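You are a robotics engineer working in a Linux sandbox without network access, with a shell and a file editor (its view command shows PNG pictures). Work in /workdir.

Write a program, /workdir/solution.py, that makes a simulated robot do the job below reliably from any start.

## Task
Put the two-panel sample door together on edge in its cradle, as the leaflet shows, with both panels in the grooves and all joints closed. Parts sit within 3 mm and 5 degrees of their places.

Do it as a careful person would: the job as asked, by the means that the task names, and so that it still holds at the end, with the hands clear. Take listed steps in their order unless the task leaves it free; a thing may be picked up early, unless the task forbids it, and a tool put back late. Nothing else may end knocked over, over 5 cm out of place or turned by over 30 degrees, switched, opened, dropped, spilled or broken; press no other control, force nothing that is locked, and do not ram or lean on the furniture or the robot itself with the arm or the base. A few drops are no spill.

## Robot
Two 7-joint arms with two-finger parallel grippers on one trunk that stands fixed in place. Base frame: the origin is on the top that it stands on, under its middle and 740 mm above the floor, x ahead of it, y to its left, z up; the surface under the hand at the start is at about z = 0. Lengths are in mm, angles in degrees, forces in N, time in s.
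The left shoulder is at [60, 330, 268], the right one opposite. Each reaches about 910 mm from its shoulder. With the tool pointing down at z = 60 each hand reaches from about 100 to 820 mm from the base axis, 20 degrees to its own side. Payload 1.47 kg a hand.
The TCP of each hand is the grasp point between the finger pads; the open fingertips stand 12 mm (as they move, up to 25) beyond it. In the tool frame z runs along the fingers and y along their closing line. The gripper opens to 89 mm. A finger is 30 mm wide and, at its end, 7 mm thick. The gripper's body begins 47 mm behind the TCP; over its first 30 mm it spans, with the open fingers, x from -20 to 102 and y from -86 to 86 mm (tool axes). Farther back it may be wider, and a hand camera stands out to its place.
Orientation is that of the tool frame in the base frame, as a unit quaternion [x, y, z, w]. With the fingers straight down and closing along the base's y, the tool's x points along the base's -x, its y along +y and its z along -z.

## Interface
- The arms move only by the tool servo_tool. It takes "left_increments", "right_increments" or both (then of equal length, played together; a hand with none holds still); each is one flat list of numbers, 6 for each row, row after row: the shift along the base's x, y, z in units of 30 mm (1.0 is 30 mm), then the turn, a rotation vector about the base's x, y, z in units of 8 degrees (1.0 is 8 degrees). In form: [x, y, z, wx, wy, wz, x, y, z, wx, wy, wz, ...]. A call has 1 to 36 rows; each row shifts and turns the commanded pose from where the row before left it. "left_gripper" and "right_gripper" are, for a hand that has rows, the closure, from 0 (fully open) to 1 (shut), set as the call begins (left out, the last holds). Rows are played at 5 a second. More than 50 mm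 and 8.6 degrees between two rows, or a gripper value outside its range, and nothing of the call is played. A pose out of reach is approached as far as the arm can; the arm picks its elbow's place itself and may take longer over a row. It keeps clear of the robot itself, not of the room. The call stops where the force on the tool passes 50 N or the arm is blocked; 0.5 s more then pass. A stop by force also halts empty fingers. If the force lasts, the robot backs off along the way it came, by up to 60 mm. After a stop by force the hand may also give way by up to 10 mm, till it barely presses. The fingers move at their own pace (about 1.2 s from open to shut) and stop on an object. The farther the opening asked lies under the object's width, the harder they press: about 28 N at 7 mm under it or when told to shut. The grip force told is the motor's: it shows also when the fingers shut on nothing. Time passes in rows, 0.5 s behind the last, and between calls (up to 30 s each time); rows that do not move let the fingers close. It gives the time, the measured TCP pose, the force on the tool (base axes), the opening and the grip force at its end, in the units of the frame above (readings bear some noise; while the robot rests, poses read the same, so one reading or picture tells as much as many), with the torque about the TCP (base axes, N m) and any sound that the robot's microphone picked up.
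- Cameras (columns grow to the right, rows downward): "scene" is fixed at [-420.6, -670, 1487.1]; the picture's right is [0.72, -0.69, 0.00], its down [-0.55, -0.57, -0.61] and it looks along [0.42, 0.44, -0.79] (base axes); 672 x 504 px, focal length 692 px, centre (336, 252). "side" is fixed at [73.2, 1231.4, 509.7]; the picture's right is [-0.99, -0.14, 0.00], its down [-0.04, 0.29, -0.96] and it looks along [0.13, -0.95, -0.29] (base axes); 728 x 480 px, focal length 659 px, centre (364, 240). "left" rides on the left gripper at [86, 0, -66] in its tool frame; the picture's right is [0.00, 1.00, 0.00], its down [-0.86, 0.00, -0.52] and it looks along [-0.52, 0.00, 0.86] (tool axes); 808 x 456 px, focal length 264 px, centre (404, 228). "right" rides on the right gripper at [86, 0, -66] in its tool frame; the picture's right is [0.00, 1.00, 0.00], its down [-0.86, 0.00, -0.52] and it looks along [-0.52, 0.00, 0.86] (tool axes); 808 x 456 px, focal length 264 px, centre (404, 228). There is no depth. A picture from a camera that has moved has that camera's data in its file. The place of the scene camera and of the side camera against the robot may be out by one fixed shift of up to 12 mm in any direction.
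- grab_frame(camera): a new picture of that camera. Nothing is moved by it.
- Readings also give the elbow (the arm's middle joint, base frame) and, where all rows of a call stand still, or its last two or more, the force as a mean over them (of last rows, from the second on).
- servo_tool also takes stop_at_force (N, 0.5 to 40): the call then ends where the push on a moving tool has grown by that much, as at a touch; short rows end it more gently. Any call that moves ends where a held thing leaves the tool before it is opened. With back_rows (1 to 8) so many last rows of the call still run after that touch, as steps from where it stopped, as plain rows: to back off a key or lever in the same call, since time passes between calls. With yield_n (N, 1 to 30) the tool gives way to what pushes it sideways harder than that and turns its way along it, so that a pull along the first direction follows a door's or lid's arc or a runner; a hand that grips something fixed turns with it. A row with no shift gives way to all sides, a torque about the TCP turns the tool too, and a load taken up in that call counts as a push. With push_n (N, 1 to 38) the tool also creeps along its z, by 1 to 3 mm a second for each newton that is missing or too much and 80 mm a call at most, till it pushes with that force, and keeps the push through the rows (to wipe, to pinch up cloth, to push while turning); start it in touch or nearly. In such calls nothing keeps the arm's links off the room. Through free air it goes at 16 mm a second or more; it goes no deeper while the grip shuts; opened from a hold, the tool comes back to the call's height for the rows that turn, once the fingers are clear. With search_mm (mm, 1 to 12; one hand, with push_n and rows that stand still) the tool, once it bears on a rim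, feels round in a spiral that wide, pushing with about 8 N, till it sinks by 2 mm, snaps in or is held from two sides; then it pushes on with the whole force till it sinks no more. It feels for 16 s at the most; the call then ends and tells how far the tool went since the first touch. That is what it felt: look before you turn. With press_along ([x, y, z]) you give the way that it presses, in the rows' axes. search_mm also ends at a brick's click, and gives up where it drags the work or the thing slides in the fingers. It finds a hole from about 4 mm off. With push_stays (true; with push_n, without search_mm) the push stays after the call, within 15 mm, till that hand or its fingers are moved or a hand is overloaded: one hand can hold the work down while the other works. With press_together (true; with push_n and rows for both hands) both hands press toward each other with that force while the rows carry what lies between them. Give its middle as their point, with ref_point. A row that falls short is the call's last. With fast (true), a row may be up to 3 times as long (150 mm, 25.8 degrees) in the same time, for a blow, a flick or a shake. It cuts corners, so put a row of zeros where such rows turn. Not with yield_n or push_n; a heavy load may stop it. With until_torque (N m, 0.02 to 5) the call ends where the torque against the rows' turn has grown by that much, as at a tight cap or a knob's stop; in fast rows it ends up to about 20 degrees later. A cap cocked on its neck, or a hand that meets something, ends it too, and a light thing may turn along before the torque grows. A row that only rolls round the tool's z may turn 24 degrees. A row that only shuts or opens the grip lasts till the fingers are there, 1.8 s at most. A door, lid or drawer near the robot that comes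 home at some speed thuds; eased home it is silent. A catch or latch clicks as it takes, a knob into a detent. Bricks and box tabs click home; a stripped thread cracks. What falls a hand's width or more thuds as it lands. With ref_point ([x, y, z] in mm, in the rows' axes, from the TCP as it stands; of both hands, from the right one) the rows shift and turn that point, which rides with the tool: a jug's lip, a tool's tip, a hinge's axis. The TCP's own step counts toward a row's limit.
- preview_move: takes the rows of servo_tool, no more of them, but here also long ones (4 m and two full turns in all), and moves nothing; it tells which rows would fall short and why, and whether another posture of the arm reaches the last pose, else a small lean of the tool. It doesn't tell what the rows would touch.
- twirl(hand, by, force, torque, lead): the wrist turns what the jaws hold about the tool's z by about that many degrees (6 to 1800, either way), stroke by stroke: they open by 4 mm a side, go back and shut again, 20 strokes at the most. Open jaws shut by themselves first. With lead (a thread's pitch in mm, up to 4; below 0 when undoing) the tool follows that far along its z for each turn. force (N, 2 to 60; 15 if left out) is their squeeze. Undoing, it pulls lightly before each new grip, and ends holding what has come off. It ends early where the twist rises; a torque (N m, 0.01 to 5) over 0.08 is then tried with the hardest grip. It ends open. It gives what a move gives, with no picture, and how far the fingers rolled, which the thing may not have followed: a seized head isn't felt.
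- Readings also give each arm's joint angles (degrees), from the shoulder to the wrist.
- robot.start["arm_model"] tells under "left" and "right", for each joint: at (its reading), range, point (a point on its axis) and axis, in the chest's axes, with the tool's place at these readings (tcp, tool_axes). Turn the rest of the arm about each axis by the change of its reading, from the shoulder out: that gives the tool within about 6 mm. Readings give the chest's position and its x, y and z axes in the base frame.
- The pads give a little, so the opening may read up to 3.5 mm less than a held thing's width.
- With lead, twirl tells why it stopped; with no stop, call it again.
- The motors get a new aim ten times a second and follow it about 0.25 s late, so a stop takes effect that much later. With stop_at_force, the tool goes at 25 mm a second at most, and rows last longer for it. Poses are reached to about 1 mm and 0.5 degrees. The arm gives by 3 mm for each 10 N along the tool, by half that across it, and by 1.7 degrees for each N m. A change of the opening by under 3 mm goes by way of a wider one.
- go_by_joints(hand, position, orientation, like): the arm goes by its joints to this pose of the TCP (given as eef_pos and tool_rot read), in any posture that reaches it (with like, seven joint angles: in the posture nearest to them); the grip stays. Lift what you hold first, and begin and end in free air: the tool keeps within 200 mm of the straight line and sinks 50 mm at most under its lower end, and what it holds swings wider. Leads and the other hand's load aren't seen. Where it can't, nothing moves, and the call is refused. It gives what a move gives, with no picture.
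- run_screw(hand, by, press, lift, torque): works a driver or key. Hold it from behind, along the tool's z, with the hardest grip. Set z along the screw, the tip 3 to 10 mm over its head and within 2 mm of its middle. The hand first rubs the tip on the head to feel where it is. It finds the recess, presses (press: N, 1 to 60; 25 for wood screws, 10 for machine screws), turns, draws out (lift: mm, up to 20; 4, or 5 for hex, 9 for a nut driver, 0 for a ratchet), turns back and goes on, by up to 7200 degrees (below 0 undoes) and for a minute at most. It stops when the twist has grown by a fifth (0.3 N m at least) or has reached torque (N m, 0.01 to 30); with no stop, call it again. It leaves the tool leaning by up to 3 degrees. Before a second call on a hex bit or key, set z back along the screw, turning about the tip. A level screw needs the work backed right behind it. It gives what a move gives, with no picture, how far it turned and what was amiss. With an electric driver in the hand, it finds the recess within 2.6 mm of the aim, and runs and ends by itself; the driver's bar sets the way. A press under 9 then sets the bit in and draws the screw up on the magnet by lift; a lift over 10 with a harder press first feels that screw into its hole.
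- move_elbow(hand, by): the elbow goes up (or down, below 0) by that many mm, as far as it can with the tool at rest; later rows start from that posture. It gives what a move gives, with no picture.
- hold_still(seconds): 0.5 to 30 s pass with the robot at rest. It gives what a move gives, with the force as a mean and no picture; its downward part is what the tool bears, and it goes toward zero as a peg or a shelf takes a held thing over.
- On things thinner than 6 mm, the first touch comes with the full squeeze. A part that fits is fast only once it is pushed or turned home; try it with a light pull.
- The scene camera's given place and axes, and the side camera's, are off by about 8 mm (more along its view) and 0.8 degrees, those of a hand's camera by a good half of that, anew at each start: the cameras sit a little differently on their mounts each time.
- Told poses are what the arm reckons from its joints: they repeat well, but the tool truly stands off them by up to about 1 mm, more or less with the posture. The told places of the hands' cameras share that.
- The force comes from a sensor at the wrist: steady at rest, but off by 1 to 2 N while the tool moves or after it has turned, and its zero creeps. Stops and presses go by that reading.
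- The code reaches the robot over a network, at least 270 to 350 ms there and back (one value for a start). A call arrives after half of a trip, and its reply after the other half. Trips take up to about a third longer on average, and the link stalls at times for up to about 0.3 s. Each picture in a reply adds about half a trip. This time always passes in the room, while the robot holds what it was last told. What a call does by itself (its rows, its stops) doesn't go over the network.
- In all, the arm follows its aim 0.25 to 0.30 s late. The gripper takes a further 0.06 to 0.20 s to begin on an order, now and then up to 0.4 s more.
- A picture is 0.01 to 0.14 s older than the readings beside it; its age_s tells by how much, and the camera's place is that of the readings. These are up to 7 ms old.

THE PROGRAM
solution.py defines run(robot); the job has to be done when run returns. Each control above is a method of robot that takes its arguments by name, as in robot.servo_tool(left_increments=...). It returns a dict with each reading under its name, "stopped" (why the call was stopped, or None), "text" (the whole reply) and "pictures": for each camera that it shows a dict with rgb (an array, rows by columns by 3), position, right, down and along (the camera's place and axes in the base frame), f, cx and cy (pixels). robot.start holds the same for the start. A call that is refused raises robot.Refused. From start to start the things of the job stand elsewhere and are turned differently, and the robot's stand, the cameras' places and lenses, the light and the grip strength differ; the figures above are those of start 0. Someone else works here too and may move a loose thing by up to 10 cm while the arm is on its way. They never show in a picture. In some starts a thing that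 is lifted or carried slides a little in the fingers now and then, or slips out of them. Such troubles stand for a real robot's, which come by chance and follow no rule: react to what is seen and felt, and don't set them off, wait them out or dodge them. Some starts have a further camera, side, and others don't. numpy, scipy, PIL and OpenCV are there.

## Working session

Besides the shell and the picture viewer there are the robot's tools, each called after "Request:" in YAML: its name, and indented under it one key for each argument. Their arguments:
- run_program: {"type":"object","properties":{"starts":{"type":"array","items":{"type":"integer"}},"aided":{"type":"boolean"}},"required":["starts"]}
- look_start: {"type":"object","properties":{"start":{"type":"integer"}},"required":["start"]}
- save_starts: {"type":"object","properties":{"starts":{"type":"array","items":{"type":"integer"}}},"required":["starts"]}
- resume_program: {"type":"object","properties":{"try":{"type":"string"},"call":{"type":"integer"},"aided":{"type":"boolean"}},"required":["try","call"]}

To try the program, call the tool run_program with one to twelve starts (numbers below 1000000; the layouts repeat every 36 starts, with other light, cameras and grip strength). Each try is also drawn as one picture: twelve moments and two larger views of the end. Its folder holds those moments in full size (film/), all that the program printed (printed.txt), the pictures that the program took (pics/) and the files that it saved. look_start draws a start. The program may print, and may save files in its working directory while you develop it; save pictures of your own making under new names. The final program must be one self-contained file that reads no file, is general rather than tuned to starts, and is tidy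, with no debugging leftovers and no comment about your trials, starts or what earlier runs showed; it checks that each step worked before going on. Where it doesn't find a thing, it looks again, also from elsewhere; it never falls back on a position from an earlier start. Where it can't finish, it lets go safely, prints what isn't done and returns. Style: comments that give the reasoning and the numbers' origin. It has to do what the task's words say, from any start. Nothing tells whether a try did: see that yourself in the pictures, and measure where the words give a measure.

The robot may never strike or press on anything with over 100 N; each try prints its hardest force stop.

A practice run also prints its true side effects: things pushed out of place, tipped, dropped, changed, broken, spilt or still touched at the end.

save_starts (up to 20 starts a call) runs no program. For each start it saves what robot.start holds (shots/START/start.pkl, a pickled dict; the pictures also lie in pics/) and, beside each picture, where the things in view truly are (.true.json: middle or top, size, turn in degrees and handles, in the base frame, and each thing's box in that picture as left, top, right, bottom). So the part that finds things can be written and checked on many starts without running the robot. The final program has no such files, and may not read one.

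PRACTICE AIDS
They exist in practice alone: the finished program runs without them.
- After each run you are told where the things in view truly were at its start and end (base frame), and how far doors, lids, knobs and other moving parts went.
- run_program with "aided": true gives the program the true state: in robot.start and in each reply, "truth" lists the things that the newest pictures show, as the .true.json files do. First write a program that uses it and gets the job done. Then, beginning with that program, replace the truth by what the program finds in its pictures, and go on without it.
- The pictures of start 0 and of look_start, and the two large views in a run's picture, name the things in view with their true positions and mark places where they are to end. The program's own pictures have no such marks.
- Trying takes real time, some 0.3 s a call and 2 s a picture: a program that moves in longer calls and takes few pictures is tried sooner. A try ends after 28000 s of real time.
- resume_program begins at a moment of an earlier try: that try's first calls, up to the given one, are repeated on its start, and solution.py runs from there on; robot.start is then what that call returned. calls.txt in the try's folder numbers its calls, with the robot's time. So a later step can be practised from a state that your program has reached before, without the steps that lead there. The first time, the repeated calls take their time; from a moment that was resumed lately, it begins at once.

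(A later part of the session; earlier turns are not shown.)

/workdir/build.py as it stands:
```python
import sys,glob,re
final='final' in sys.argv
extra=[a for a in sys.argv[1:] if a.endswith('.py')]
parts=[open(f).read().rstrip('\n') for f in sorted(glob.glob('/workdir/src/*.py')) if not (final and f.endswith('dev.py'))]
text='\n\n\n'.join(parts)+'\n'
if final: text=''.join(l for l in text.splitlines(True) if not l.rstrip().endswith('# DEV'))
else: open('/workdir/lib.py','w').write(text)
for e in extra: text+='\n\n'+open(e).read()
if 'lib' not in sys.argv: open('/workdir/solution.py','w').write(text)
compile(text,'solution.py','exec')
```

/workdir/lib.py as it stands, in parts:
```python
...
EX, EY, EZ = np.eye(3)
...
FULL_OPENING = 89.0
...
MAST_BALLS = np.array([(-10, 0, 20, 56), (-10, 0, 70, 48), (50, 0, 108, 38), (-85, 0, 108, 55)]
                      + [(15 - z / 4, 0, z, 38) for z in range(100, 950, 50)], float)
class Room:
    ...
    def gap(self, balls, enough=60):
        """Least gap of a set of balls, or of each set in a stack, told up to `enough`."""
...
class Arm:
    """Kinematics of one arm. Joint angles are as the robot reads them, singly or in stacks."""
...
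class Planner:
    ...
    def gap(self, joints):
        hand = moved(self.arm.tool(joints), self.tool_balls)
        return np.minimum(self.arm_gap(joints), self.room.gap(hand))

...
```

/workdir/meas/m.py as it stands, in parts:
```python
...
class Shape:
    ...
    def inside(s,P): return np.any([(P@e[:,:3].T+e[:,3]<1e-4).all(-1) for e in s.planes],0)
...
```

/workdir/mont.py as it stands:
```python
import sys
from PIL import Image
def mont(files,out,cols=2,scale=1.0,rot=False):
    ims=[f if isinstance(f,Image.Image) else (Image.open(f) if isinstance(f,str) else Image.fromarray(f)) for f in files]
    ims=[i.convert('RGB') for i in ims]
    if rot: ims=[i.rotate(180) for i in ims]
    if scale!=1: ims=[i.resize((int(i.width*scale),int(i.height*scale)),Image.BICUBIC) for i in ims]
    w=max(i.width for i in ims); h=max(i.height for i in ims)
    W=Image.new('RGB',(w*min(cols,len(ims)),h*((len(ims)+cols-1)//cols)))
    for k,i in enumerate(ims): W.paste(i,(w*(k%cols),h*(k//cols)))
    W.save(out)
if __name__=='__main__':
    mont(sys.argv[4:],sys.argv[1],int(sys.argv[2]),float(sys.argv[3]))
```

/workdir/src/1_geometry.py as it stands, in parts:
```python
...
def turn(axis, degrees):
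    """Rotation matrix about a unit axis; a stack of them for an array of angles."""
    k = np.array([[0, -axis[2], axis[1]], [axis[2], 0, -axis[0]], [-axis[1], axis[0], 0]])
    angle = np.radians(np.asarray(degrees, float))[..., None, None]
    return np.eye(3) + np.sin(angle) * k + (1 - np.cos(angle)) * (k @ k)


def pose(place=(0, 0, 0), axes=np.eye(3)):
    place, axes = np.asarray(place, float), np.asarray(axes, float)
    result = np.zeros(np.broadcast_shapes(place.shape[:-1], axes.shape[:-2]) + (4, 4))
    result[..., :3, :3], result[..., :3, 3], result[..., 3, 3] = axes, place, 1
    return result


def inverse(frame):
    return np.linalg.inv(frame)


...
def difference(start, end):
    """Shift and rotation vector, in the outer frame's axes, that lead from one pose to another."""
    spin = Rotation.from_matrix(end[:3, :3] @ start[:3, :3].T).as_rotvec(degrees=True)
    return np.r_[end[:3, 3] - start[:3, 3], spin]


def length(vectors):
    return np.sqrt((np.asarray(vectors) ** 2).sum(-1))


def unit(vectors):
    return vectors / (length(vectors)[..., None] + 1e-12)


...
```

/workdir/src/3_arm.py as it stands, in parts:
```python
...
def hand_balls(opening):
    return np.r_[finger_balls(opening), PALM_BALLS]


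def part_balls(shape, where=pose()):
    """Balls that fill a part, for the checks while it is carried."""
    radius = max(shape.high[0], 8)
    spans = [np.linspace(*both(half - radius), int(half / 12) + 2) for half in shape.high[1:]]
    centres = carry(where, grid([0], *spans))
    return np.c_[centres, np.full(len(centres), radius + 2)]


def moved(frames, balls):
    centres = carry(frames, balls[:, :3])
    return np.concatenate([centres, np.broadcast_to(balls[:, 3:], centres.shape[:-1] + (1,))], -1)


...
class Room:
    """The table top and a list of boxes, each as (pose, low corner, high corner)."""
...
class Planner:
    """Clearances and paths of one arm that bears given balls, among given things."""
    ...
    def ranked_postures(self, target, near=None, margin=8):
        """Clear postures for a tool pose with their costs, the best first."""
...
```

```bash
cd /workdir && cat > src/4_robot.py <<'E'
# ----------------------------------------------------------------------------------------------
# The robot: checked moves and aimed pictures.
# ----------------------------------------------------------------------------------------------

class Trouble(Exception):
    """A step didn't go as planned. The caller looks again and starts from what it finds."""


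class Hand:
    """One arm with its gripper and camera."""

    def __init__(self, name, bench):
        self.name, self.bench = name, bench
        start = bench.state
        self.arm = Arm(start["arm_model"][name], start["chest position"])
        self.camera = Camera(start["pictures"][name], self.tool)
        self.aim = self.tool            # the commanded pose, from which the next rows count
        self.held, self.grip = None, None       # a body, and its pose in the tool frame

    def reading(self, what):
        return np.array(self.bench.state[f"{self.name}_{what}"], float)

    @property
    def tool(self):
        return pose(self.reading("eef_pos"), Rotation.from_quat(self.reading("tool_rot")).as_matrix())

    @property
    def joints(self):
        return self.reading("joint angles")

    @property
    def opening(self):
        return float(self.reading("opening").clip(0, FULL_OPENING))

    @property
    def other(self):
        return next(hand for hand in self.bench.hands if hand is not self)

    def tool_balls(self):
        load = [part_balls(self.held.shape, self.grip)] if self.held else []
        return np.concatenate([hand_balls(self.opening)] + load)

    def balls(self, joints=None):
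        """The whole arm, with what it holds, in the base frame."""
        joints = self.joints if joints is None else joints
        hand = moved(self.arm.tool(joints), self.tool_balls())
        return np.concatenate([self.arm.column, *self.arm.balls(joints), hand[hand[:, 3] > 5]])

    def planner(self, other_joints=None, room=None):
        robot_balls = np.r_[MAST_BALLS, self.other.balls(other_joints)]
        return Planner(self.arm, self.tool_balls(), room or self.bench.room(), robot_balls)

    def travel(self, goal):
        """Go by the joints to a posture, round all that is known to be in the way."""
        if np.abs(goal - self.joints).max() < 3:
            return
        path = self.planner().path(self.joints, goal, self.bench.random)
        if path is None:
            raise Trouble(f"the {self.name} arm finds no clear way")
        here, ahead = path[0], path[1:]
        while ahead:
            # go_by_joints runs the joints evenly only while the tool keeps within 200 mm of the
            # straight line and sinks by less than 50: halve the legs till they are well inside.
            tips = self.arm.tool(np.linspace(here, ahead[0], 15))[:, :3, 3]
            bow = length(tips - np.linspace(tips[0], tips[-1], 15)).max()
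            if bow > 110 or tips[[0, -1], 2].min() - tips[:, 2].min() > 25:
                ahead.insert(0, (here + ahead[0]) / 2)
                continue
            here = ahead.pop(0)
            target = self.arm.tool(here)
            stop = self.bench.call("go_by_joints", hand=self.name, position=target[:3, 3].tolist(),
                                   orientation=Rotation.from_matrix(target[:3, :3]).as_quat().tolist(),
                                   like=here.tolist())
            log("  leg", self.name, here, "off", np.abs(self.joints - here).max(), difference(target, self.tool))  # DEV
            self.aim = self.tool if stop else target
            if stop or np.abs(self.joints - here).max() > 25:
                raise Trouble(f"the {self.name} arm didn't arrive: {stop}")

    def snap(self):
        self.bench.call("hold_still", seconds=0.5)      # the arm settles, so the picture is sharp
        picture = self.bench.robot.grab_frame(camera=self.name)["pictures"][self.name]
        others = np.concatenate([MAST_BALLS[:4], self.arm.column, self.other.arm.column,
                                 self.other.arm.balls(self.other.joints)[1]]
                                + [moved(hand.tool, hand_balls(hand.opening)) for hand in self.bench.hands])
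        record("view", self.name, picture, others, self.bench.state)  # DEV
        return View(self.camera, picture, others)

    def sightings(self, eye, target, planner, rolls=range(0, 360, 30)):
        """Costs and postures with which the camera looks from the eye at the target."""
        found = []
        for roll in rolls:
            tool = self.camera.tool_pose(eye, target, roll)
            if planner.room.gap(moved(tool, planner.tool_balls)) > 25:
                found += planner.ranked_postures(tool, self.joints, margin=20)[:1]
        return found


class Bench:
    """The robot and what is known of the things around it."""

    def __init__(self, robot):
        self.robot, self.state = robot, robot.start
        self.random = np.random.default_rng(0)
        self.hands = [Hand("left", self), Hand("right", self)]

    def call(self, control, **arguments):
        """Run one of the robot's controls; returns why it was stopped, or None."""
        try:
            self.state = getattr(self.robot, control)(**arguments)
        except self.robot.Refused as refusal:
            raise Trouble(f"{control} was refused: {refusal}") from None
        return self.state["stopped"]

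    def room(self):
        return Room([(pose(), np.array([200, -1500, 0.]), np.array([900, 1500, 275.])),
                     (pose(), np.array([680, -1500, 0.]), np.array([900, 1500, 1500.]))])
E
cat > src/2_vision.py <<'E'
class Camera:
    """A hand's camera: its told place in the tool frame and the error of its mount."""

    def __init__(self, picture, tool):
        self.mount = inverse(tool) @ told_pose(picture)
        self.error = np.zeros(6)

    def tool_pose(self, eye, target, roll):
        """The tool's pose for a look at the target, which then shows 8 degrees above the
        picture's middle, away from the fingers."""
        along = unit(target - eye)
        right = unit(np.cross(along, EX + 0.01 * EY))
        axes = np.c_[right, np.cross(along, right), along] @ turn(EZ, roll) @ turn(EX, -8)
        return pose(eye, axes) @ inverse(self.mount)


def told_pose(picture):
    axes = Rotation.from_matrix(np.c_[picture["right"], picture["down"], picture["along"]])
    return pose(picture["position"], axes.as_matrix())


class View:
    def __init__(self, camera, picture, robot_balls):
        pass
E
cat > src/9_dev.py <<'E'
import pickle, time, os
np.set_printoptions(precision=2, suppress=True, linewidth=200)
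_T0 = time.time()
_LOG = {"file": None}


def log(*a):
    text = " ".join("%.2f" % x if isinstance(x, (float, np.floating)) else str(x) for x in a)
    if os.environ.get("OFFLINE"):
        print(text)
        return
    with open("log.txt", "a") as f:
        f.write("[%4d %4d] %s\n" % (time.time() - _T0, time.process_time(), text))


def record(*a):
    if os.environ.get("OFFLINE"):
        return
    def slim(x):
        if isinstance(x, dict):
            return {k: v for k, v in x.items() if k not in ("rgb", "pictures", "text")}
        return x
    with open("record.pkl", "ab") as f:
        pickle.dump([slim(x) for x in a], f)
E
cat > x_survey.py <<'E'
PARKED = np.array([-75., -30, 0, 110, 0, 100, 0])
def run(robot):
    bench = Bench(robot)
    record("start", robot.start, {h: {k: v for k, v in robot.start["pictures"][h].items() if k != "rgb"} for h in ("left", "right")})
    rows = {}
    for hand in bench.hands:
        rows[hand.name + "_increments"] = [0, 0, float(max(0, 350 - hand.tool[2, 3]) / 5 / 30), 0, 0, 0] * 5
    bench.call("servo_tool", **rows)
    left, right = bench.hands
    right.travel(PARKED)
    plan = {left: [((500, 130, 470), (380, 200)), ((240, 50, 470), (300, 130)), ((300, 350, 470), (300, 350)), ((530, 450, 470), (390, 450)), ((430, 740, 470), (360, 640)), ((170, 660, 470), (260, 620))],
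            right: [((170, -580, 470), (280, -480)), ((480, -520, 470), (380, -420)), ((300, -280, 470), (330, -280)), ((530, -180, 470), (390, -150)), ((220, -50, 470), (330, -50)), ((380, 150, 470), (380, 150))]}
    for hand in (left, right):
        used = []
        for eye, tg in plan[hand]:
            pl = hand.planner()
            f = hand.sightings(np.array(eye, float), np.r_[tg, 0.], pl)
            def cost(o):
                y = hand.arm.tool(o[1])[:3, 1]
                return o[0] + 0.5 * sum(y @ u for u in used)
            if not f:
                log("no view", eye); continue
            c, q = min(f, key=cost)
            used.append(hand.arm.tool(q)[:3, 1])
            log(eye, c, used[-1])
            try:
                hand.travel(q)
                hand.snap()
            except Trouble as e:
                print(e)
        hand.travel(PARKED)
    log(bench.state["t"])
    a = right.tool
    bench.call("servo_tool", right_increments=[0] * 18)
    log("zero rows", difference(right.aim, a), difference(right.aim, right.tool))
    g = robot.grab_frame(camera="scene")
    record("scene", g["pictures"]["scene"], g.get("truth"))
E
python3 build.py x_survey.py
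```

```text
(no output)
```

Request:
run_program:
  starts: [0,1,2,10]
  aided: true

```text
start 0: the program ran to its end; ended at 82 s after 43 calls; force stops 0; side effects: none; picture: runs/006_start0/film.png
truly, at the start (base frame, mm): grooved door stile middle [170.0, 212.0, 23.0], turned -82.0 degrees; grooved door stile middle [262.0, -175.0, 23.0], turned -89.0 degrees; door end rail middle [451.0, 292.0, 16.0], turned 80.0 degrees; twin-grooved door rail middle [533.0, 228.0, 10.0], turned 172.0 degrees; door end rail middle [373.0, 219.0, 86.0], turned 73.0 degrees; small primed panel middle [320.0, -250.0, 78.0], turned -90.0 degrees; small primed panel middle [390.0, -250.0, 78.0], turned -90.0 degrees; leaflet middle [579.0, -181.0, 133.0], turned -99.0 degrees; drilled jig plate middle [324.0, -675.0, 16.0], turned -90.0 degrees
truly, at the end (base frame, mm): grooved door stile middle [170.0, 212.0, 23.0], turned -82.0 degrees; grooved door stile middle [262.0, -175.0, 23.0], turned -89.0 degrees; door end rail middle [451.0, 292.0, 16.0], turned 80.0 degrees; twin-grooved door rail middle [533.0, 228.0, 10.0], turned 172.0 degrees; door end rail middle [373.0, 219.0, 86.0], turned 73.0 degrees; small primed panel middle [320.0, -250.0, 78.0], turned -90.0 degrees; small primed panel middle [390.0, -250.0, 78.0], turned -90.0 degrees; thick washer middle [240.0, -695.0, 24.0], turned -90.0 degrees; thick washer middle [240.0, -745.0, 24.0], turned -90.0 degrees

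start 1: the program ran to its end; ended at 87 s after 44 calls; force stops 0; side effects: none; picture: runs/006_start1/film.png
truly, at the start (base frame, mm): grooved door stile middle [202.0, 429.0, 23.0], turned 101.0 degrees; grooved door stile middle [167.0, -55.0, 23.0], turned -92.0 degrees; door end rail middle [473.0, 235.0, 10.0], turned 52.0 degrees; twin-grooved door rail middle [166.0, 197.0, 10.0], turned 87.0 degrees; door end rail middle [514.0, 119.0, 10.0], turned -135.0 degrees; small primed panel middle [320.0, -250.0, 78.0], turned -90.0 degrees; small primed panel middle [390.0, -250.0, 78.0], turned -90.0 degrees; leaflet middle [562.0, -274.0, 133.0], turned -84.0 degrees
truly, at the end (base frame, mm): grooved door stile middle [202.0, 429.0, 23.0], turned 101.0 degrees; grooved door stile middle [167.0, -55.0, 23.0], turned -92.0 degrees; door end rail middle [473.0, 235.0, 10.0], turned 52.0 degrees; twin-grooved door rail middle [166.0, 197.0, 10.0], turned 87.0 degrees; door end rail middle [514.0, 119.0, 10.0], turned -135.0 degrees; small primed panel middle [320.0, -250.0, 78.0], turned -90.0 degrees; small primed panel middle [390.0, -250.0, 78.0], turned -90.0 degrees; thick washer middle [240.0, -695.0, 24.0], turned -90.0 degrees; thick washer middle [240.0, -745.0, 24.0], turned -90.0 degrees

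start 2: the program ran to its end; ended at 87 s after 45 calls; force stops 0; side effects: none; picture: runs/006_start2/film.png
truly, at the start (base frame, mm): grooved door stile middle [170.0, 239.0, 23.0], turned 99.0 degrees; grooved door stile middle [210.0, -167.0, 23.0], turned -101.0 degrees; door end rail middle [485.0, 39.0, 21.0], turned 115.0 degrees; twin-grooved door rail middle [521.0, 119.0, 10.0], turned -45.0 degrees; door end rail middle [240.0, 178.0, 23.0], turned -16.0 degrees; small primed panel middle [328.0, -301.0, 78.0], turned -90.0 degrees; small primed panel middle [390.0, -300.0, 78.0], turned -90.0 degrees; leaflet middle [574.0, -203.0, 133.0], turned -94.0 degrees
truly, at the end (base frame, mm): grooved door stile middle [170.0, 239.0, 23.0], turned 99.0 degrees; grooved door stile middle [210.0, -167.0, 23.0], turned -101.0 degrees; door end rail middle [485.0, 39.0, 21.0], turned 115.0 degrees; twin-grooved door rail middle [521.0, 119.0, 10.0], turned -45.0 degrees; door end rail middle [240.0, 178.0, 23.0], turned -16.0 degrees; small primed panel middle [328.0, -301.0, 78.0], turned -90.0 degrees; small primed panel middle [390.0, -300.0, 78.0], turned -90.0 degrees; thick washer middle [240.0, -745.0, 24.0], turned -90.0 degrees

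start 10: the program ran to its end; ended at 84 s after 45 calls; force stops 0; side effects: none; picture: runs/006_start10/film.png
truly, at the start (base frame, mm): grooved door stile middle [259.0, 621.0, 23.0], turned -90.0 degrees; grooved door stile middle [201.0, 161.0, 23.0], turned -107.0 degrees; door end rail middle [422.0, 661.0, 36.0], turned -17.0 degrees; twin-grooved door rail middle [193.0, 494.0, 10.0], turned -2.0 degrees; door end rail middle [60.0, 508.0, 10.0], turned -53.0 degrees; small primed panel middle [320.0, 50.0, 78.0], turned -90.0 degrees; small primed panel middle [390.0, 50.0, 78.0], turned -90.0 degrees; leaflet middle [557.0, 30.0, 133.0], turned -83.0 degrees
truly, at the end (base frame, mm): grooved door stile middle [259.0, 621.0, 23.0], turned -90.0 degrees; grooved door stile middle [201.0, 161.0, 23.0], turned -107.0 degrees; door end rail middle [422.0, 661.0, 36.0], turned -17.0 degrees; twin-grooved door rail middle [193.0, 494.0, 10.0], turned -2.0 degrees; door end rail middle [60.0, 508.0, 10.0], turned -53.0 degrees; small primed panel middle [320.0, 50.0, 78.0], turned -90.0 degrees; small primed panel middle [390.0, 50.0, 78.0], turned -90.0 degrees
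```

```bash
cd /workdir && cat runs/006_start2/log.txt; ls runs/006_start2/pics | grep png | tr '\n' ' '; python3 mont.py v/a.png 3 0.7 $(ls runs/006_start2/pics/*.png | grep -v 000_ | grep -v scene)
```

```text
[   3    0]   leg right [-78.    10.74  63.37  88.93 -25.04  92.33 -97.65] off 3.07 [-0.06  0.81 -0.55  0.01 -0.08  0.1 ]
[   5    0]   leg right [-84.51 -17.91  25.44  86.35 -11.39  88.77 -43.6 ] off 0.59 [ 0.14  0.77 -0.39  0.16 -0.08  0.07]
[   6    0]   leg right [-75. -30.   0. 110.   0. 100.   0.] off 2.60 [ 0.46  0.82 -0.29  0.02 -0.16 -0.21]
[   7    0] (500, 130, 470) 0.22 [-0.83 -0.54  0.13]
[   9    0]   leg left [ 53.81 -15.47 -33.8  104.21   2.63  86.47 -36.  ] off 3.51 [0.24 0.7  0.13 0.11 0.25 0.2 ]
[  12    0] (240, 50, 470) 0.20 [-0.01  0.99  0.17]
[  14    0]   leg left [  59.02   -6.45  -13.88   96.5     3.46  107.49 -132.  ] off 2.38 [-0.02 -0.08  0.53  0.2  -0.02  0.05]
[  16    0] (300, 350, 470) 0.56 [ 0.87 -0.49  0.  ]
[  20    0]   leg left [ 21.37 -54.77   6.56 137.4  -17.7   95.18  84.  ] off 0.67 [-0.33  0.13  0.18  0.08  0.01 -0.11]
[  22    0] (530, 450, 470) 0.30 [ 0.49 -0.86 -0.14]
[  23    0]   leg left [ -2.97 -16.83  -3.1  109.08 -12.04  83.16  24.  ] off 0.20 [ 0.11  0.73  0.32 -0.11 -0.25  0.32]
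[  26    0] (430, 740, 470) 0.28 [ 0.99 -0.02 -0.14]
[  27    0]   leg left [-43.14   2.85   6.69  88.35 -14.03  88.55  52.  ] off 11.59 [-0.7   1.28 -0.3  -0.11 -0.02 -0.09]
[  29    1] (170, 660, 470) 0.20 [-0.01  1.   -0.09]
[  31    1]   leg left [-53.66 -10.4   -1.84 100.66  -7.67 100.78 124.  ] off 2.36 [-0.63 -0.04 -0.46 -0.16  0.03  0.1 ]
[  34    1]   leg left [-75. -30.   0. 110.   0. 100.   0.] off 2.90 [ 0.26 -0.42 -0.09 -0.   -0.   -0.11]
[  35    1] (170, -580, 470) 0.18 [-0.85  0.52 -0.09]
[  37    1]   leg right [-58.89 -49.45   7.06 129.69   1.58  92.52  68.  ] off 0.89 [ 0.41 -0.62 -0.43 -0.12 -0.11  0.12]
[  40    1] (480, -520, 470) 0.43 [ 0.5  -0.82 -0.28]
[  42    1]   leg right [-51.13  -7.31   7.2  101.03  23.62  96.51 -72.  ] off 3.63 [-0.13 -0.86  0.3   0.15 -0.06  0.08]
[  45    1] (300, -280, 470) 0.28 [0.86 0.51 0.05]
[  46    1]   leg right [ -29.26  -30.15    9.68  119.62   20.72  104.68 -140.  ] off 1.86 [-0.33 -0.17  0.57  0.1  -0.08  0.25]
[  48    1] (530, -180, 470) 0.38 [-0.47 -0.88  0.08]
[  51    1]   leg right [-17.03  -9.05  41.46  97.16  -2.3   89.3   52.  ] off 2.17 [-0.31 -0.06  0.41 -0.08  0.1  -0.19]
[  53    1] (220, -50, 470) 0.41 [-0.01  1.   -0.  ]
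[  57    1]   leg right [   4.03  -18.21   33.12  104.09   15.48   99.36 -144.  ] off 3.27 [ 0.23 -0.03  0.15  0.06 -0.19 -0.12]
[  59    1] (380, 150, 470) 0.30 [ 0.87 -0.49 -0.  ]
[  62    1]   leg right [ 20.47 -10.62  31.49 110.27  10.38  56.27 -12.  ] off 2.07 [ 0.12 -0.05 -0.61  0.03  0.06 -0.07]
[  66    1]   leg right [-28.25 -20.5   16.6  110.25   5.5   78.1   -6.25] off 0.70 [ 1.15  1.14 -0.1  -0.09  0.05  0.2 ]
[  68    1]   leg right [-75. -30.   0. 110.   0. 100.   0.] off 3.00 [ 1.16  0.62  0.11 -0.11  0.23  0.11]
[  68    1] 83.70
[  70    1] zero rows [ 1.16  0.62  0.11 -0.11  0.23  0.11] [ 0.36 -0.18  0.11 -0.09  0.07  0.11]
000_left.png 000_right.png 000_scene.png 000_side.png 009_left.png 013_left.png 017_left.png 021_left.png 024_left.png 028_left.png 033_right.png 038_right.png 041_right.png 045_right.png 049_right.png 053_right.png 058_scene.png 
```

View /workdir/v/a.png

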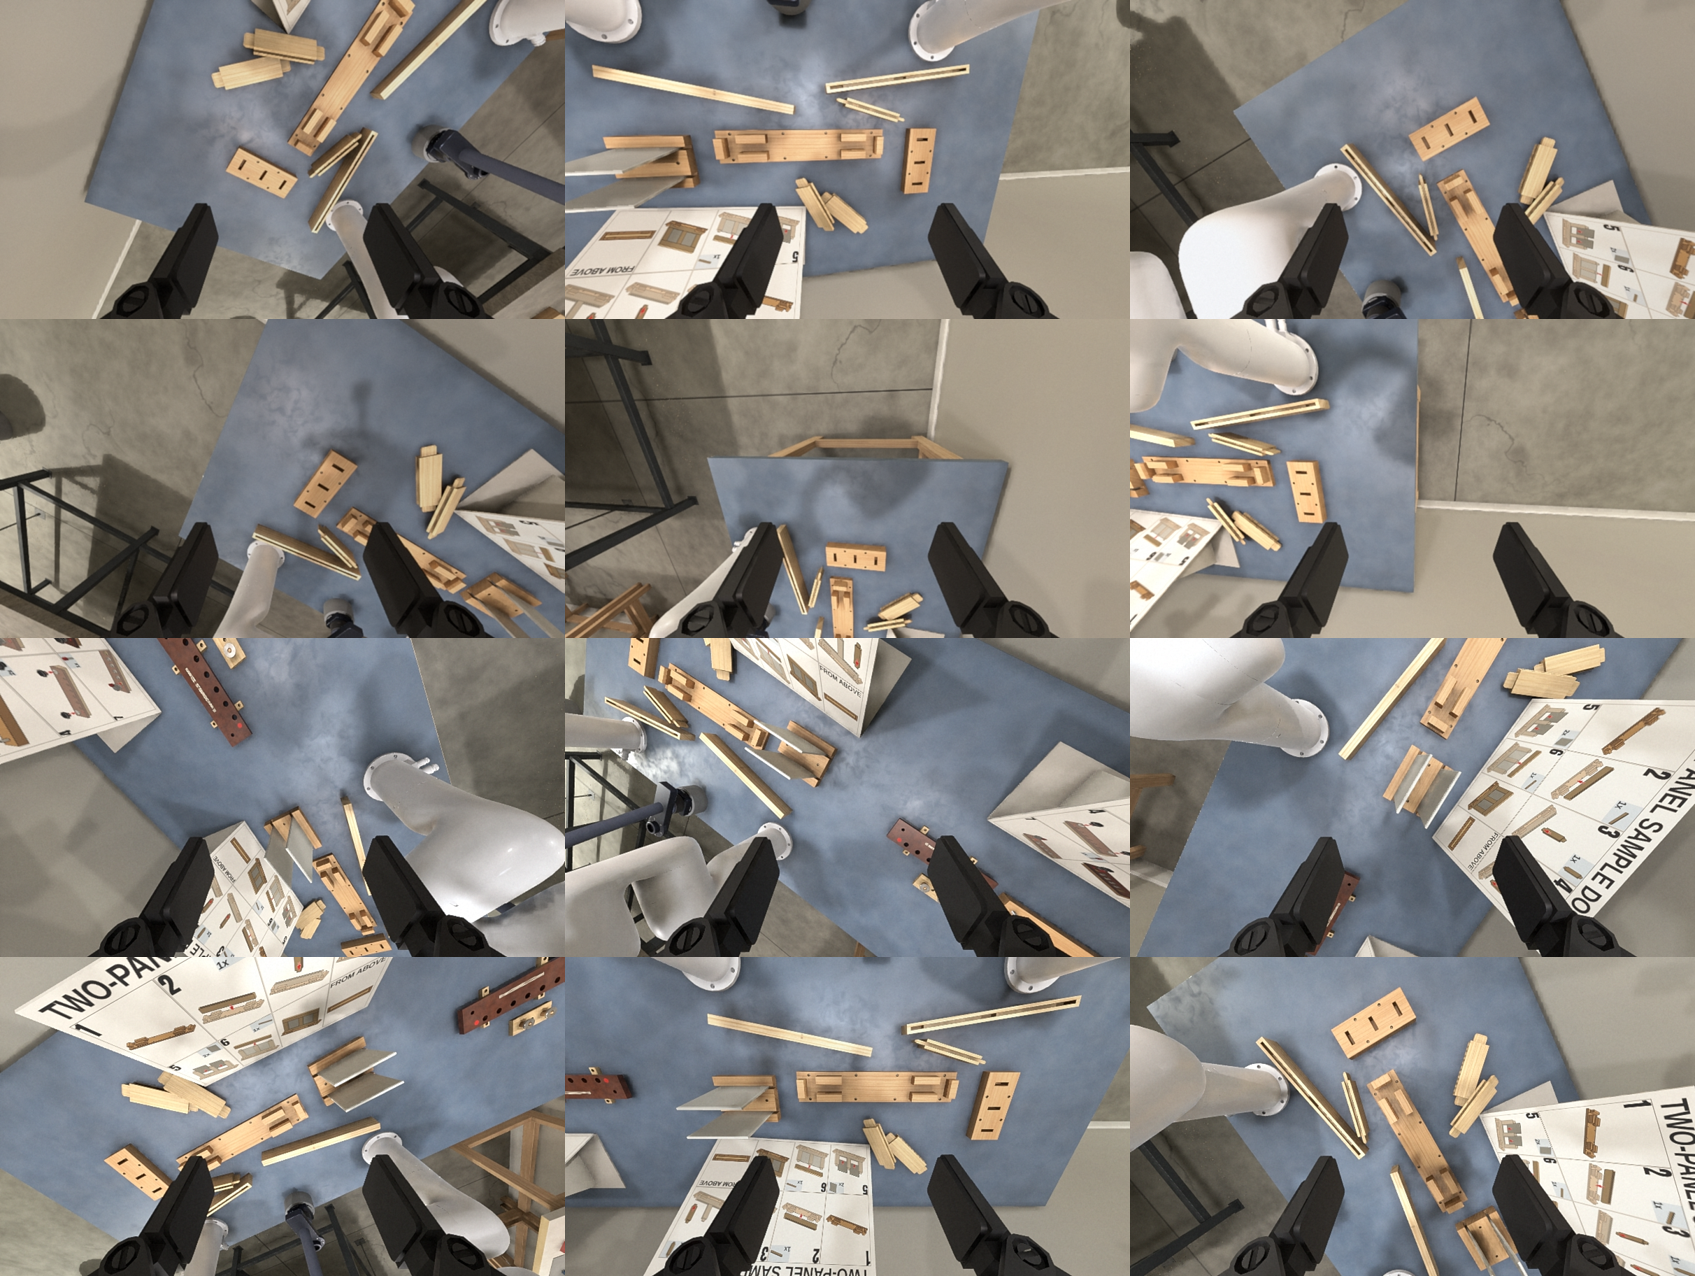

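Request:
run_program:
  starts: [3,4,5,6,7,8,9,11,12,13,14]
  aided: true

```text
start 3: the program ran to its end; ended at 84 s after 44 calls; force stops 0; side effects: none; picture: runs/007_start3/film.png
truly, at the start (base frame, mm): grooved door stile middle [474.0, 148.0, 23.0], turned -118.0 degrees; grooved door stile middle [195.0, -136.0, 23.0], turned -98.0 degrees; door end rail middle [161.0, 120.0, 10.0], turned -82.0 degrees; twin-grooved door rail middle [400.0, 505.0, 10.0], turned -40.0 degrees; door end rail middle [210.0, 305.0, 10.0], turned 168.0 degrees; small primed panel middle [320.0, -300.0, 78.0], turned -90.0 degrees; small primed panel middle [390.0, -300.0, 78.0], turned -90.0 degrees; leaflet middle [556.0, -238.0, 133.0], turned -93.0 degrees
truly, at the end (base frame, mm): grooved door stile middle [474.0, 148.0, 23.0], turned -118.0 degrees; grooved door stile middle [195.0, -136.0, 23.0], turned -98.0 degrees; door end rail middle [161.0, 120.0, 10.0], turned -82.0 degrees; twin-grooved door rail middle [400.0, 505.0, 10.0], turned -40.0 degrees; door end rail middle [210.0, 305.0, 10.0], turned 168.0 degrees; small primed panel middle [320.0, -300.0, 78.0], turned -90.0 degrees; small primed panel middle [390.0, -300.0, 78.0], turned -90.0 degrees; thick washer middle [240.0, -745.0, 24.0], turned -90.0 degrees

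start 4: the program ran to its end; ended at 79 s after 43 calls; force stops 0; side effects: none; picture: runs/007_start4/film.png
truly, at the start (base frame, mm): grooved door stile middle [252.0, 142.0, 23.0], turned -94.0 degrees; grooved door stile middle [230.0, -316.0, 23.0], turned -94.0 degrees; door end rail middle [101.0, -129.0, 10.0], turned 166.0 degrees; twin-grooved door rail middle [554.0, 29.0, 10.0], turned 126.0 degrees; door end rail middle [432.0, -105.0, 12.0], turned 67.0 degrees; small primed panel middle [321.0, -400.0, 78.0], turned -90.0 degrees; small primed panel middle [390.0, -400.0, 78.0], turned -90.0 degrees; leaflet middle [619.0, -372.0, 133.0], turned -91.0 degrees
truly, at the end (base frame, mm): grooved door stile middle [252.0, 142.0, 23.0], turned -94.0 degrees; grooved door stile middle [230.0, -316.0, 23.0], turned -94.0 degrees; door end rail middle [101.0, -129.0, 10.0], turned 166.0 degrees; twin-grooved door rail middle [554.0, 29.0, 10.0], turned 126.0 degrees; door end rail middle [432.0, -105.0, 12.0], turned 67.0 degrees; small primed panel middle [321.0, -400.0, 78.0], turned -90.0 degrees; small primed panel middle [390.0, -400.0, 78.0], turned -90.0 degrees

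start 5: the program ran to its end; ended at 85 s after 44 calls; force stops 0; side effects: none; picture: runs/007_start5/film.png
truly, at the start (base frame, mm): grooved door stile middle [361.0, 195.0, 23.0], turned -8.0 degrees; grooved door stile middle [213.0, -148.0, 23.0], turned -81.0 degrees; door end rail middle [114.0, 166.0, 10.0], turned 117.0 degrees; twin-grooved door rail middle [609.0, 238.0, 10.0], turned 26.0 degrees; door end rail middle [427.0, 32.0, 10.0], turned 7.0 degrees; small primed panel middle [321.0, -350.0, 78.0], turned -90.0 degrees; small primed panel middle [390.0, -350.0, 78.0], turned -90.0 degrees; leaflet middle [559.0, -359.0, 133.0], turned -90.0 degrees
truly, at the end (base frame, mm): grooved door stile middle [361.0, 195.0, 23.0], turned -8.0 degrees; grooved door stile middle [213.0, -148.0, 23.0], turned -81.0 degrees; door end rail middle [114.0, 166.0, 10.0], turned 117.0 degrees; twin-grooved door rail middle [609.0, 238.0, 10.0], turned 26.0 degrees; door end rail middle [427.0, 32.0, 10.0], turned 7.0 degrees; small primed panel middle [321.0, -350.0, 78.0], turned -90.0 degrees; small primed panel middle [390.0, -350.0, 78.0], turned -90.0 degrees

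start 6: the program ran to its end; ended at 84 s after 43 calls; force stops 0; side effects: none; picture: runs/007_start6/film.png
truly, at the start (base frame, mm): grooved door stile middle [171.0, 63.0, 23.0], turned -118.0 degrees; grooved door stile middle [191.0, -294.0, 23.0], turned -103.0 degrees; door end rail middle [348.0, 122.0, 33.0], turned -151.0 degrees; twin-grooved door rail middle [483.0, -95.0, 10.0], turned 52.0 degrees; door end rail middle [553.0, 202.0, 10.0], turned -10.0 degrees; small primed panel middle [321.0, -450.0, 78.0], turned -90.0 degrees; small primed panel middle [390.0, -450.0, 78.0], turned -90.0 degrees; leaflet middle [525.0, -450.0, 133.0], turned -90.0 degrees
truly, at the end (base frame, mm): grooved door stile middle [171.0, 63.0, 23.0], turned -118.0 degrees; grooved door stile middle [191.0, -294.0, 23.0], turned -103.0 degrees; door end rail middle [348.0, 122.0, 33.0], turned -151.0 degrees; twin-grooved door rail middle [483.0, -95.0, 10.0], turned 52.0 degrees; door end rail middle [553.0, 202.0, 10.0], turned -10.0 degrees; small primed panel middle [321.0, -450.0, 78.0], turned -90.0 degrees; small primed panel middle [390.0, -450.0, 78.0], turned -90.0 degrees

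start 7: the program ran to its end; ended at 84 s after 44 calls; force stops 0; side effects: none; picture: runs/007_start7/film.png
truly, at the start (base frame, mm): grooved door stile middle [259.0, 239.0, 23.0], turned -89.0 degrees; grooved door stile middle [181.0, -131.0, 23.0], turned -68.0 degrees; door end rail middle [264.0, 183.0, 55.0], turned -91.0 degrees; twin-grooved door rail middle [509.0, 223.0, 10.0], turned -99.0 degrees; door end rail middle [415.0, 48.0, 10.0], turned -163.0 degrees; small primed panel middle [320.0, -250.0, 78.0], turned -90.0 degrees; small primed panel middle [390.0, -250.0, 78.0], turned -90.0 degrees; leaflet middle [576.0, -116.0, 133.0], turned -90.0 degrees
truly, at the end (base frame, mm): grooved door stile middle [259.0, 239.0, 23.0], turned -89.0 degrees; grooved door stile middle [181.0, -131.0, 23.0], turned -68.0 degrees; door end rail middle [264.0, 183.0, 55.0], turned -91.0 degrees; twin-grooved door rail middle [509.0, 223.0, 10.0], turned -99.0 degrees; door end rail middle [415.0, 48.0, 10.0], turned -163.0 degrees; small primed panel middle [320.0, -250.0, 78.0], turned -90.0 degrees; small primed panel middle [390.0, -250.0, 78.0], turned -90.0 degrees; thick washer middle [240.0, -695.0, 24.0], turned -90.0 degrees; thick washer middle [240.0, -745.0, 24.0], turned -90.0 degrees

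start 8: the program ran to its end; ended at 83 s after 44 calls; force stops 0; side effects: none; picture: runs/007_start8/film.png
truly, at the start (base frame, mm): grooved door stile middle [207.0, 244.0, 23.0], turned -90.0 degrees; grooved door stile middle [176.0, -195.0, 23.0], turned -77.0 degrees; door end rail middle [403.0, 413.0, 10.0], turned 48.0 degrees; twin-grooved door rail middle [86.0, 171.0, 10.0], turned -135.0 degrees; door end rail middle [397.0, 146.0, 10.0], turned 12.0 degrees; small primed panel middle [270.0, -300.0, 78.0], turned -90.0 degrees; small primed panel middle [340.0, -300.0, 78.0], turned -90.0 degrees; leaflet middle [503.0, -245.0, 133.0], turned -84.0 degrees
truly, at the end (base frame, mm): grooved door stile middle [207.0, 244.0, 23.0], turned -90.0 degrees; grooved door stile middle [176.0, -195.0, 23.0], turned -77.0 degrees; door end rail middle [403.0, 413.0, 10.0], turned 48.0 degrees; twin-grooved door rail middle [86.0, 171.0, 10.0], turned -135.0 degrees; door end rail middle [397.0, 146.0, 10.0], turned 12.0 degrees; small primed panel middle [270.0, -300.0, 78.0], turned -90.0 degrees; small primed panel middle [340.0, -300.0, 78.0], turned -90.0 degrees; thick washer middle [190.0, -745.0, 24.0], turned -90.0 degrees

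start 9: the program ran to its end; ended at 87 s after 44 calls; force stops 0; side effects: none; picture: runs/007_start9/film.png
truly, at the start (base frame, mm): grooved door stile middle [241.0, 298.0, 23.0], turned -86.0 degrees; grooved door stile middle [210.0, -88.0, 23.0], turned -70.0 degrees; door end rail middle [349.0, 555.0, 10.0], turned -11.0 degrees; twin-grooved door rail middle [47.0, 167.0, 10.0], turned -17.0 degrees; door end rail middle [92.0, 81.0, 10.0], turned -179.0 degrees; small primed panel middle [320.0, -250.0, 78.0], turned -90.0 degrees; small primed panel middle [390.0, -250.0, 78.0], turned -90.0 degrees; leaflet middle [560.0, -117.0, 133.0], turned -95.0 degrees
truly, at the end (base frame, mm): grooved door stile middle [241.0, 298.0, 23.0], turned -86.0 degrees; grooved door stile middle [210.0, -88.0, 23.0], turned -70.0 degrees; door end rail middle [349.0, 555.0, 10.0], turned -11.0 degrees; twin-grooved door rail middle [47.0, 167.0, 10.0], turned -17.0 degrees; door end rail middle [92.0, 81.0, 10.0], turned -179.0 degrees; small primed panel middle [320.0, -250.0, 78.0], turned -90.0 degrees; small primed panel middle [390.0, -250.0, 78.0], turned -90.0 degrees; thick washer middle [240.0, -695.0, 24.0], turned -90.0 degrees; thick washer middle [240.0, -745.0, 24.0], turned -90.0 degrees

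start 11: the program ran to its end; ended at 83 s after 44 calls; force stops 0; side effects: none; picture: runs/007_start11/film.png
truly, at the start (base frame, mm): grooved door stile middle [160.0, 66.0, 23.0], turned -75.0 degrees; grooved door stile middle [255.0, -209.0, 23.0], turned -87.0 degrees; door end rail middle [572.0, 214.0, 10.0], turned -24.0 degrees; twin-grooved door rail middle [479.0, 386.0, 10.0], turned 128.0 degrees; door end rail middle [537.0, -4.0, 10.0], turned 81.0 degrees; small primed panel middle [321.0, -350.0, 78.0], turned -90.0 degrees; small primed panel middle [390.0, -350.0, 78.0], turned -90.0 degrees; leaflet middle [542.0, -336.0, 133.0], turned -99.0 degrees
truly, at the end (base frame, mm): grooved door stile middle [160.0, 66.0, 23.0], turned -75.0 degrees; grooved door stile middle [255.0, -209.0, 23.0], turned -87.0 degrees; door end rail middle [572.0, 214.0, 10.0], turned -24.0 degrees; twin-grooved door rail middle [479.0, 386.0, 10.0], turned 128.0 degrees; door end rail middle [537.0, -4.0, 10.0], turned 81.0 degrees; small primed panel middle [321.0, -350.0, 78.0], turned -90.0 degrees; small primed panel middle [390.0, -350.0, 78.0], turned -90.0 degrees

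start 12: the program ran to its end; ended at 85 s after 45 calls; force stops 0; side effects: none; picture: runs/007_start12/film.png
truly, at the start (base frame, mm): grooved door stile middle [112.0, 717.0, 23.0], turned -133.0 degrees; grooved door stile middle [230.0, 231.0, 23.0], turned -75.0 degrees; door end rail middle [575.0, 695.0, 10.0], turned -55.0 degrees; twin-grooved door rail middle [179.0, 495.0, 10.0], turned -47.0 degrees; door end rail middle [461.0, 612.0, 10.0], turned -116.0 degrees; small primed panel middle [320.0, 150.0, 78.0], turned -90.0 degrees; small primed panel middle [389.0, 150.0, 78.0], turned -90.0 degrees; leaflet middle [526.0, 338.0, 133.0], turned -90.0 degrees; drilled jig plate middle [324.0, -275.0, 16.0], turned -90.0 degrees
truly, at the end (base frame, mm): grooved door stile middle [112.0, 717.0, 23.0], turned -133.0 degrees; grooved door stile middle [230.0, 231.0, 23.0], turned -75.0 degrees; door end rail middle [575.0, 695.0, 10.0], turned -55.0 degrees; twin-grooved door rail middle [179.0, 495.0, 10.0], turned -47.0 degrees; door end rail middle [461.0, 612.0, 10.0], turned -116.0 degrees; small primed panel middle [320.0, 150.0, 78.0], turned -90.0 degrees; small primed panel middle [389.0, 150.0, 78.0], turned -90.0 degrees

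start 13: the program ran to its end; ended at 82 s after 44 calls; force stops 0; side effects: none; picture: runs/007_start13/film.png
truly, at the start (base frame, mm): grooved door stile middle [243.0, 311.0, 23.0], turned -96.0 degrees; grooved door stile middle [191.0, -104.0, 23.0], turned -90.0 degrees; door end rail middle [107.0, 133.0, 10.0], turned 18.0 degrees; twin-grooved door rail middle [431.0, 193.0, 10.0], turned -159.0 degrees; door end rail middle [568.0, 282.0, 10.0], turned -22.0 degrees; small primed panel middle [321.0, -250.0, 78.0], turned -90.0 degrees; small primed panel middle [390.0, -250.0, 78.0], turned -90.0 degrees; leaflet middle [556.0, -221.0, 133.0], turned -103.0 degrees
truly, at the end (base frame, mm): grooved door stile middle [243.0, 311.0, 23.0], turned -96.0 degrees; grooved door stile middle [191.0, -104.0, 23.0], turned -90.0 degrees; door end rail middle [107.0, 133.0, 10.0], turned 18.0 degrees; twin-grooved door rail middle [431.0, 193.0, 10.0], turned -159.0 degrees; door end rail middle [568.0, 282.0, 10.0], turned -22.0 degrees; small primed panel middle [321.0, -250.0, 78.0], turned -90.0 degrees; small primed panel middle [390.0, -250.0, 78.0], turned -90.0 degrees; thick washer middle [240.0, -695.0, 24.0], turned -90.0 degrees; thick washer middle [240.0, -745.0, 24.0], turned -90.0 degrees

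start 14: the program ran to its end; ended at 80 s after 43 calls; force stops 0; side effects: none; picture: runs/007_start14/film.png
truly, at the start (base frame, mm): grooved door stile middle [194.0, 59.0, 23.0], turned 99.0 degrees; grooved door stile middle [182.0, -341.0, 23.0], turned -77.0 degrees; door end rail middle [335.0, 282.0, 10.0], turned 86.0 degrees; twin-grooved door rail middle [552.0, 93.0, 10.0], turned 169.0 degrees; door end rail middle [266.0, 11.0, 16.0], turned -5.0 degrees; small primed panel middle [321.0, -450.0, 78.0], turned -90.0 degrees; small primed panel middle [390.0, -450.0, 78.0], turned -90.0 degrees; leaflet middle [574.0, -477.0, 133.0], turned -84.0 degrees
truly, at the end (base frame, mm): grooved door stile middle [194.0, 59.0, 23.0], turned 99.0 degrees; grooved door stile middle [182.0, -341.0, 23.0], turned -77.0 degrees; door end rail middle [335.0, 282.0, 10.0], turned 86.0 degrees; twin-grooved door rail middle [552.0, 93.0, 10.0], turned 169.0 degrees; door end rail middle [266.0, 11.0, 16.0], turned -5.0 degrees; small primed panel middle [321.0, -450.0, 78.0], turned -90.0 degrees; small primed panel middle [390.0, -450.0, 78.0], turned -90.0 degrees
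```

```bash
cd /workdir; ls runs | tail -12
```

```text
006_start2
007_start11
007_start12
007_start13
007_start14
007_start3
007_start4
007_start5
007_start6
007_start7
007_start8
007_start9
```

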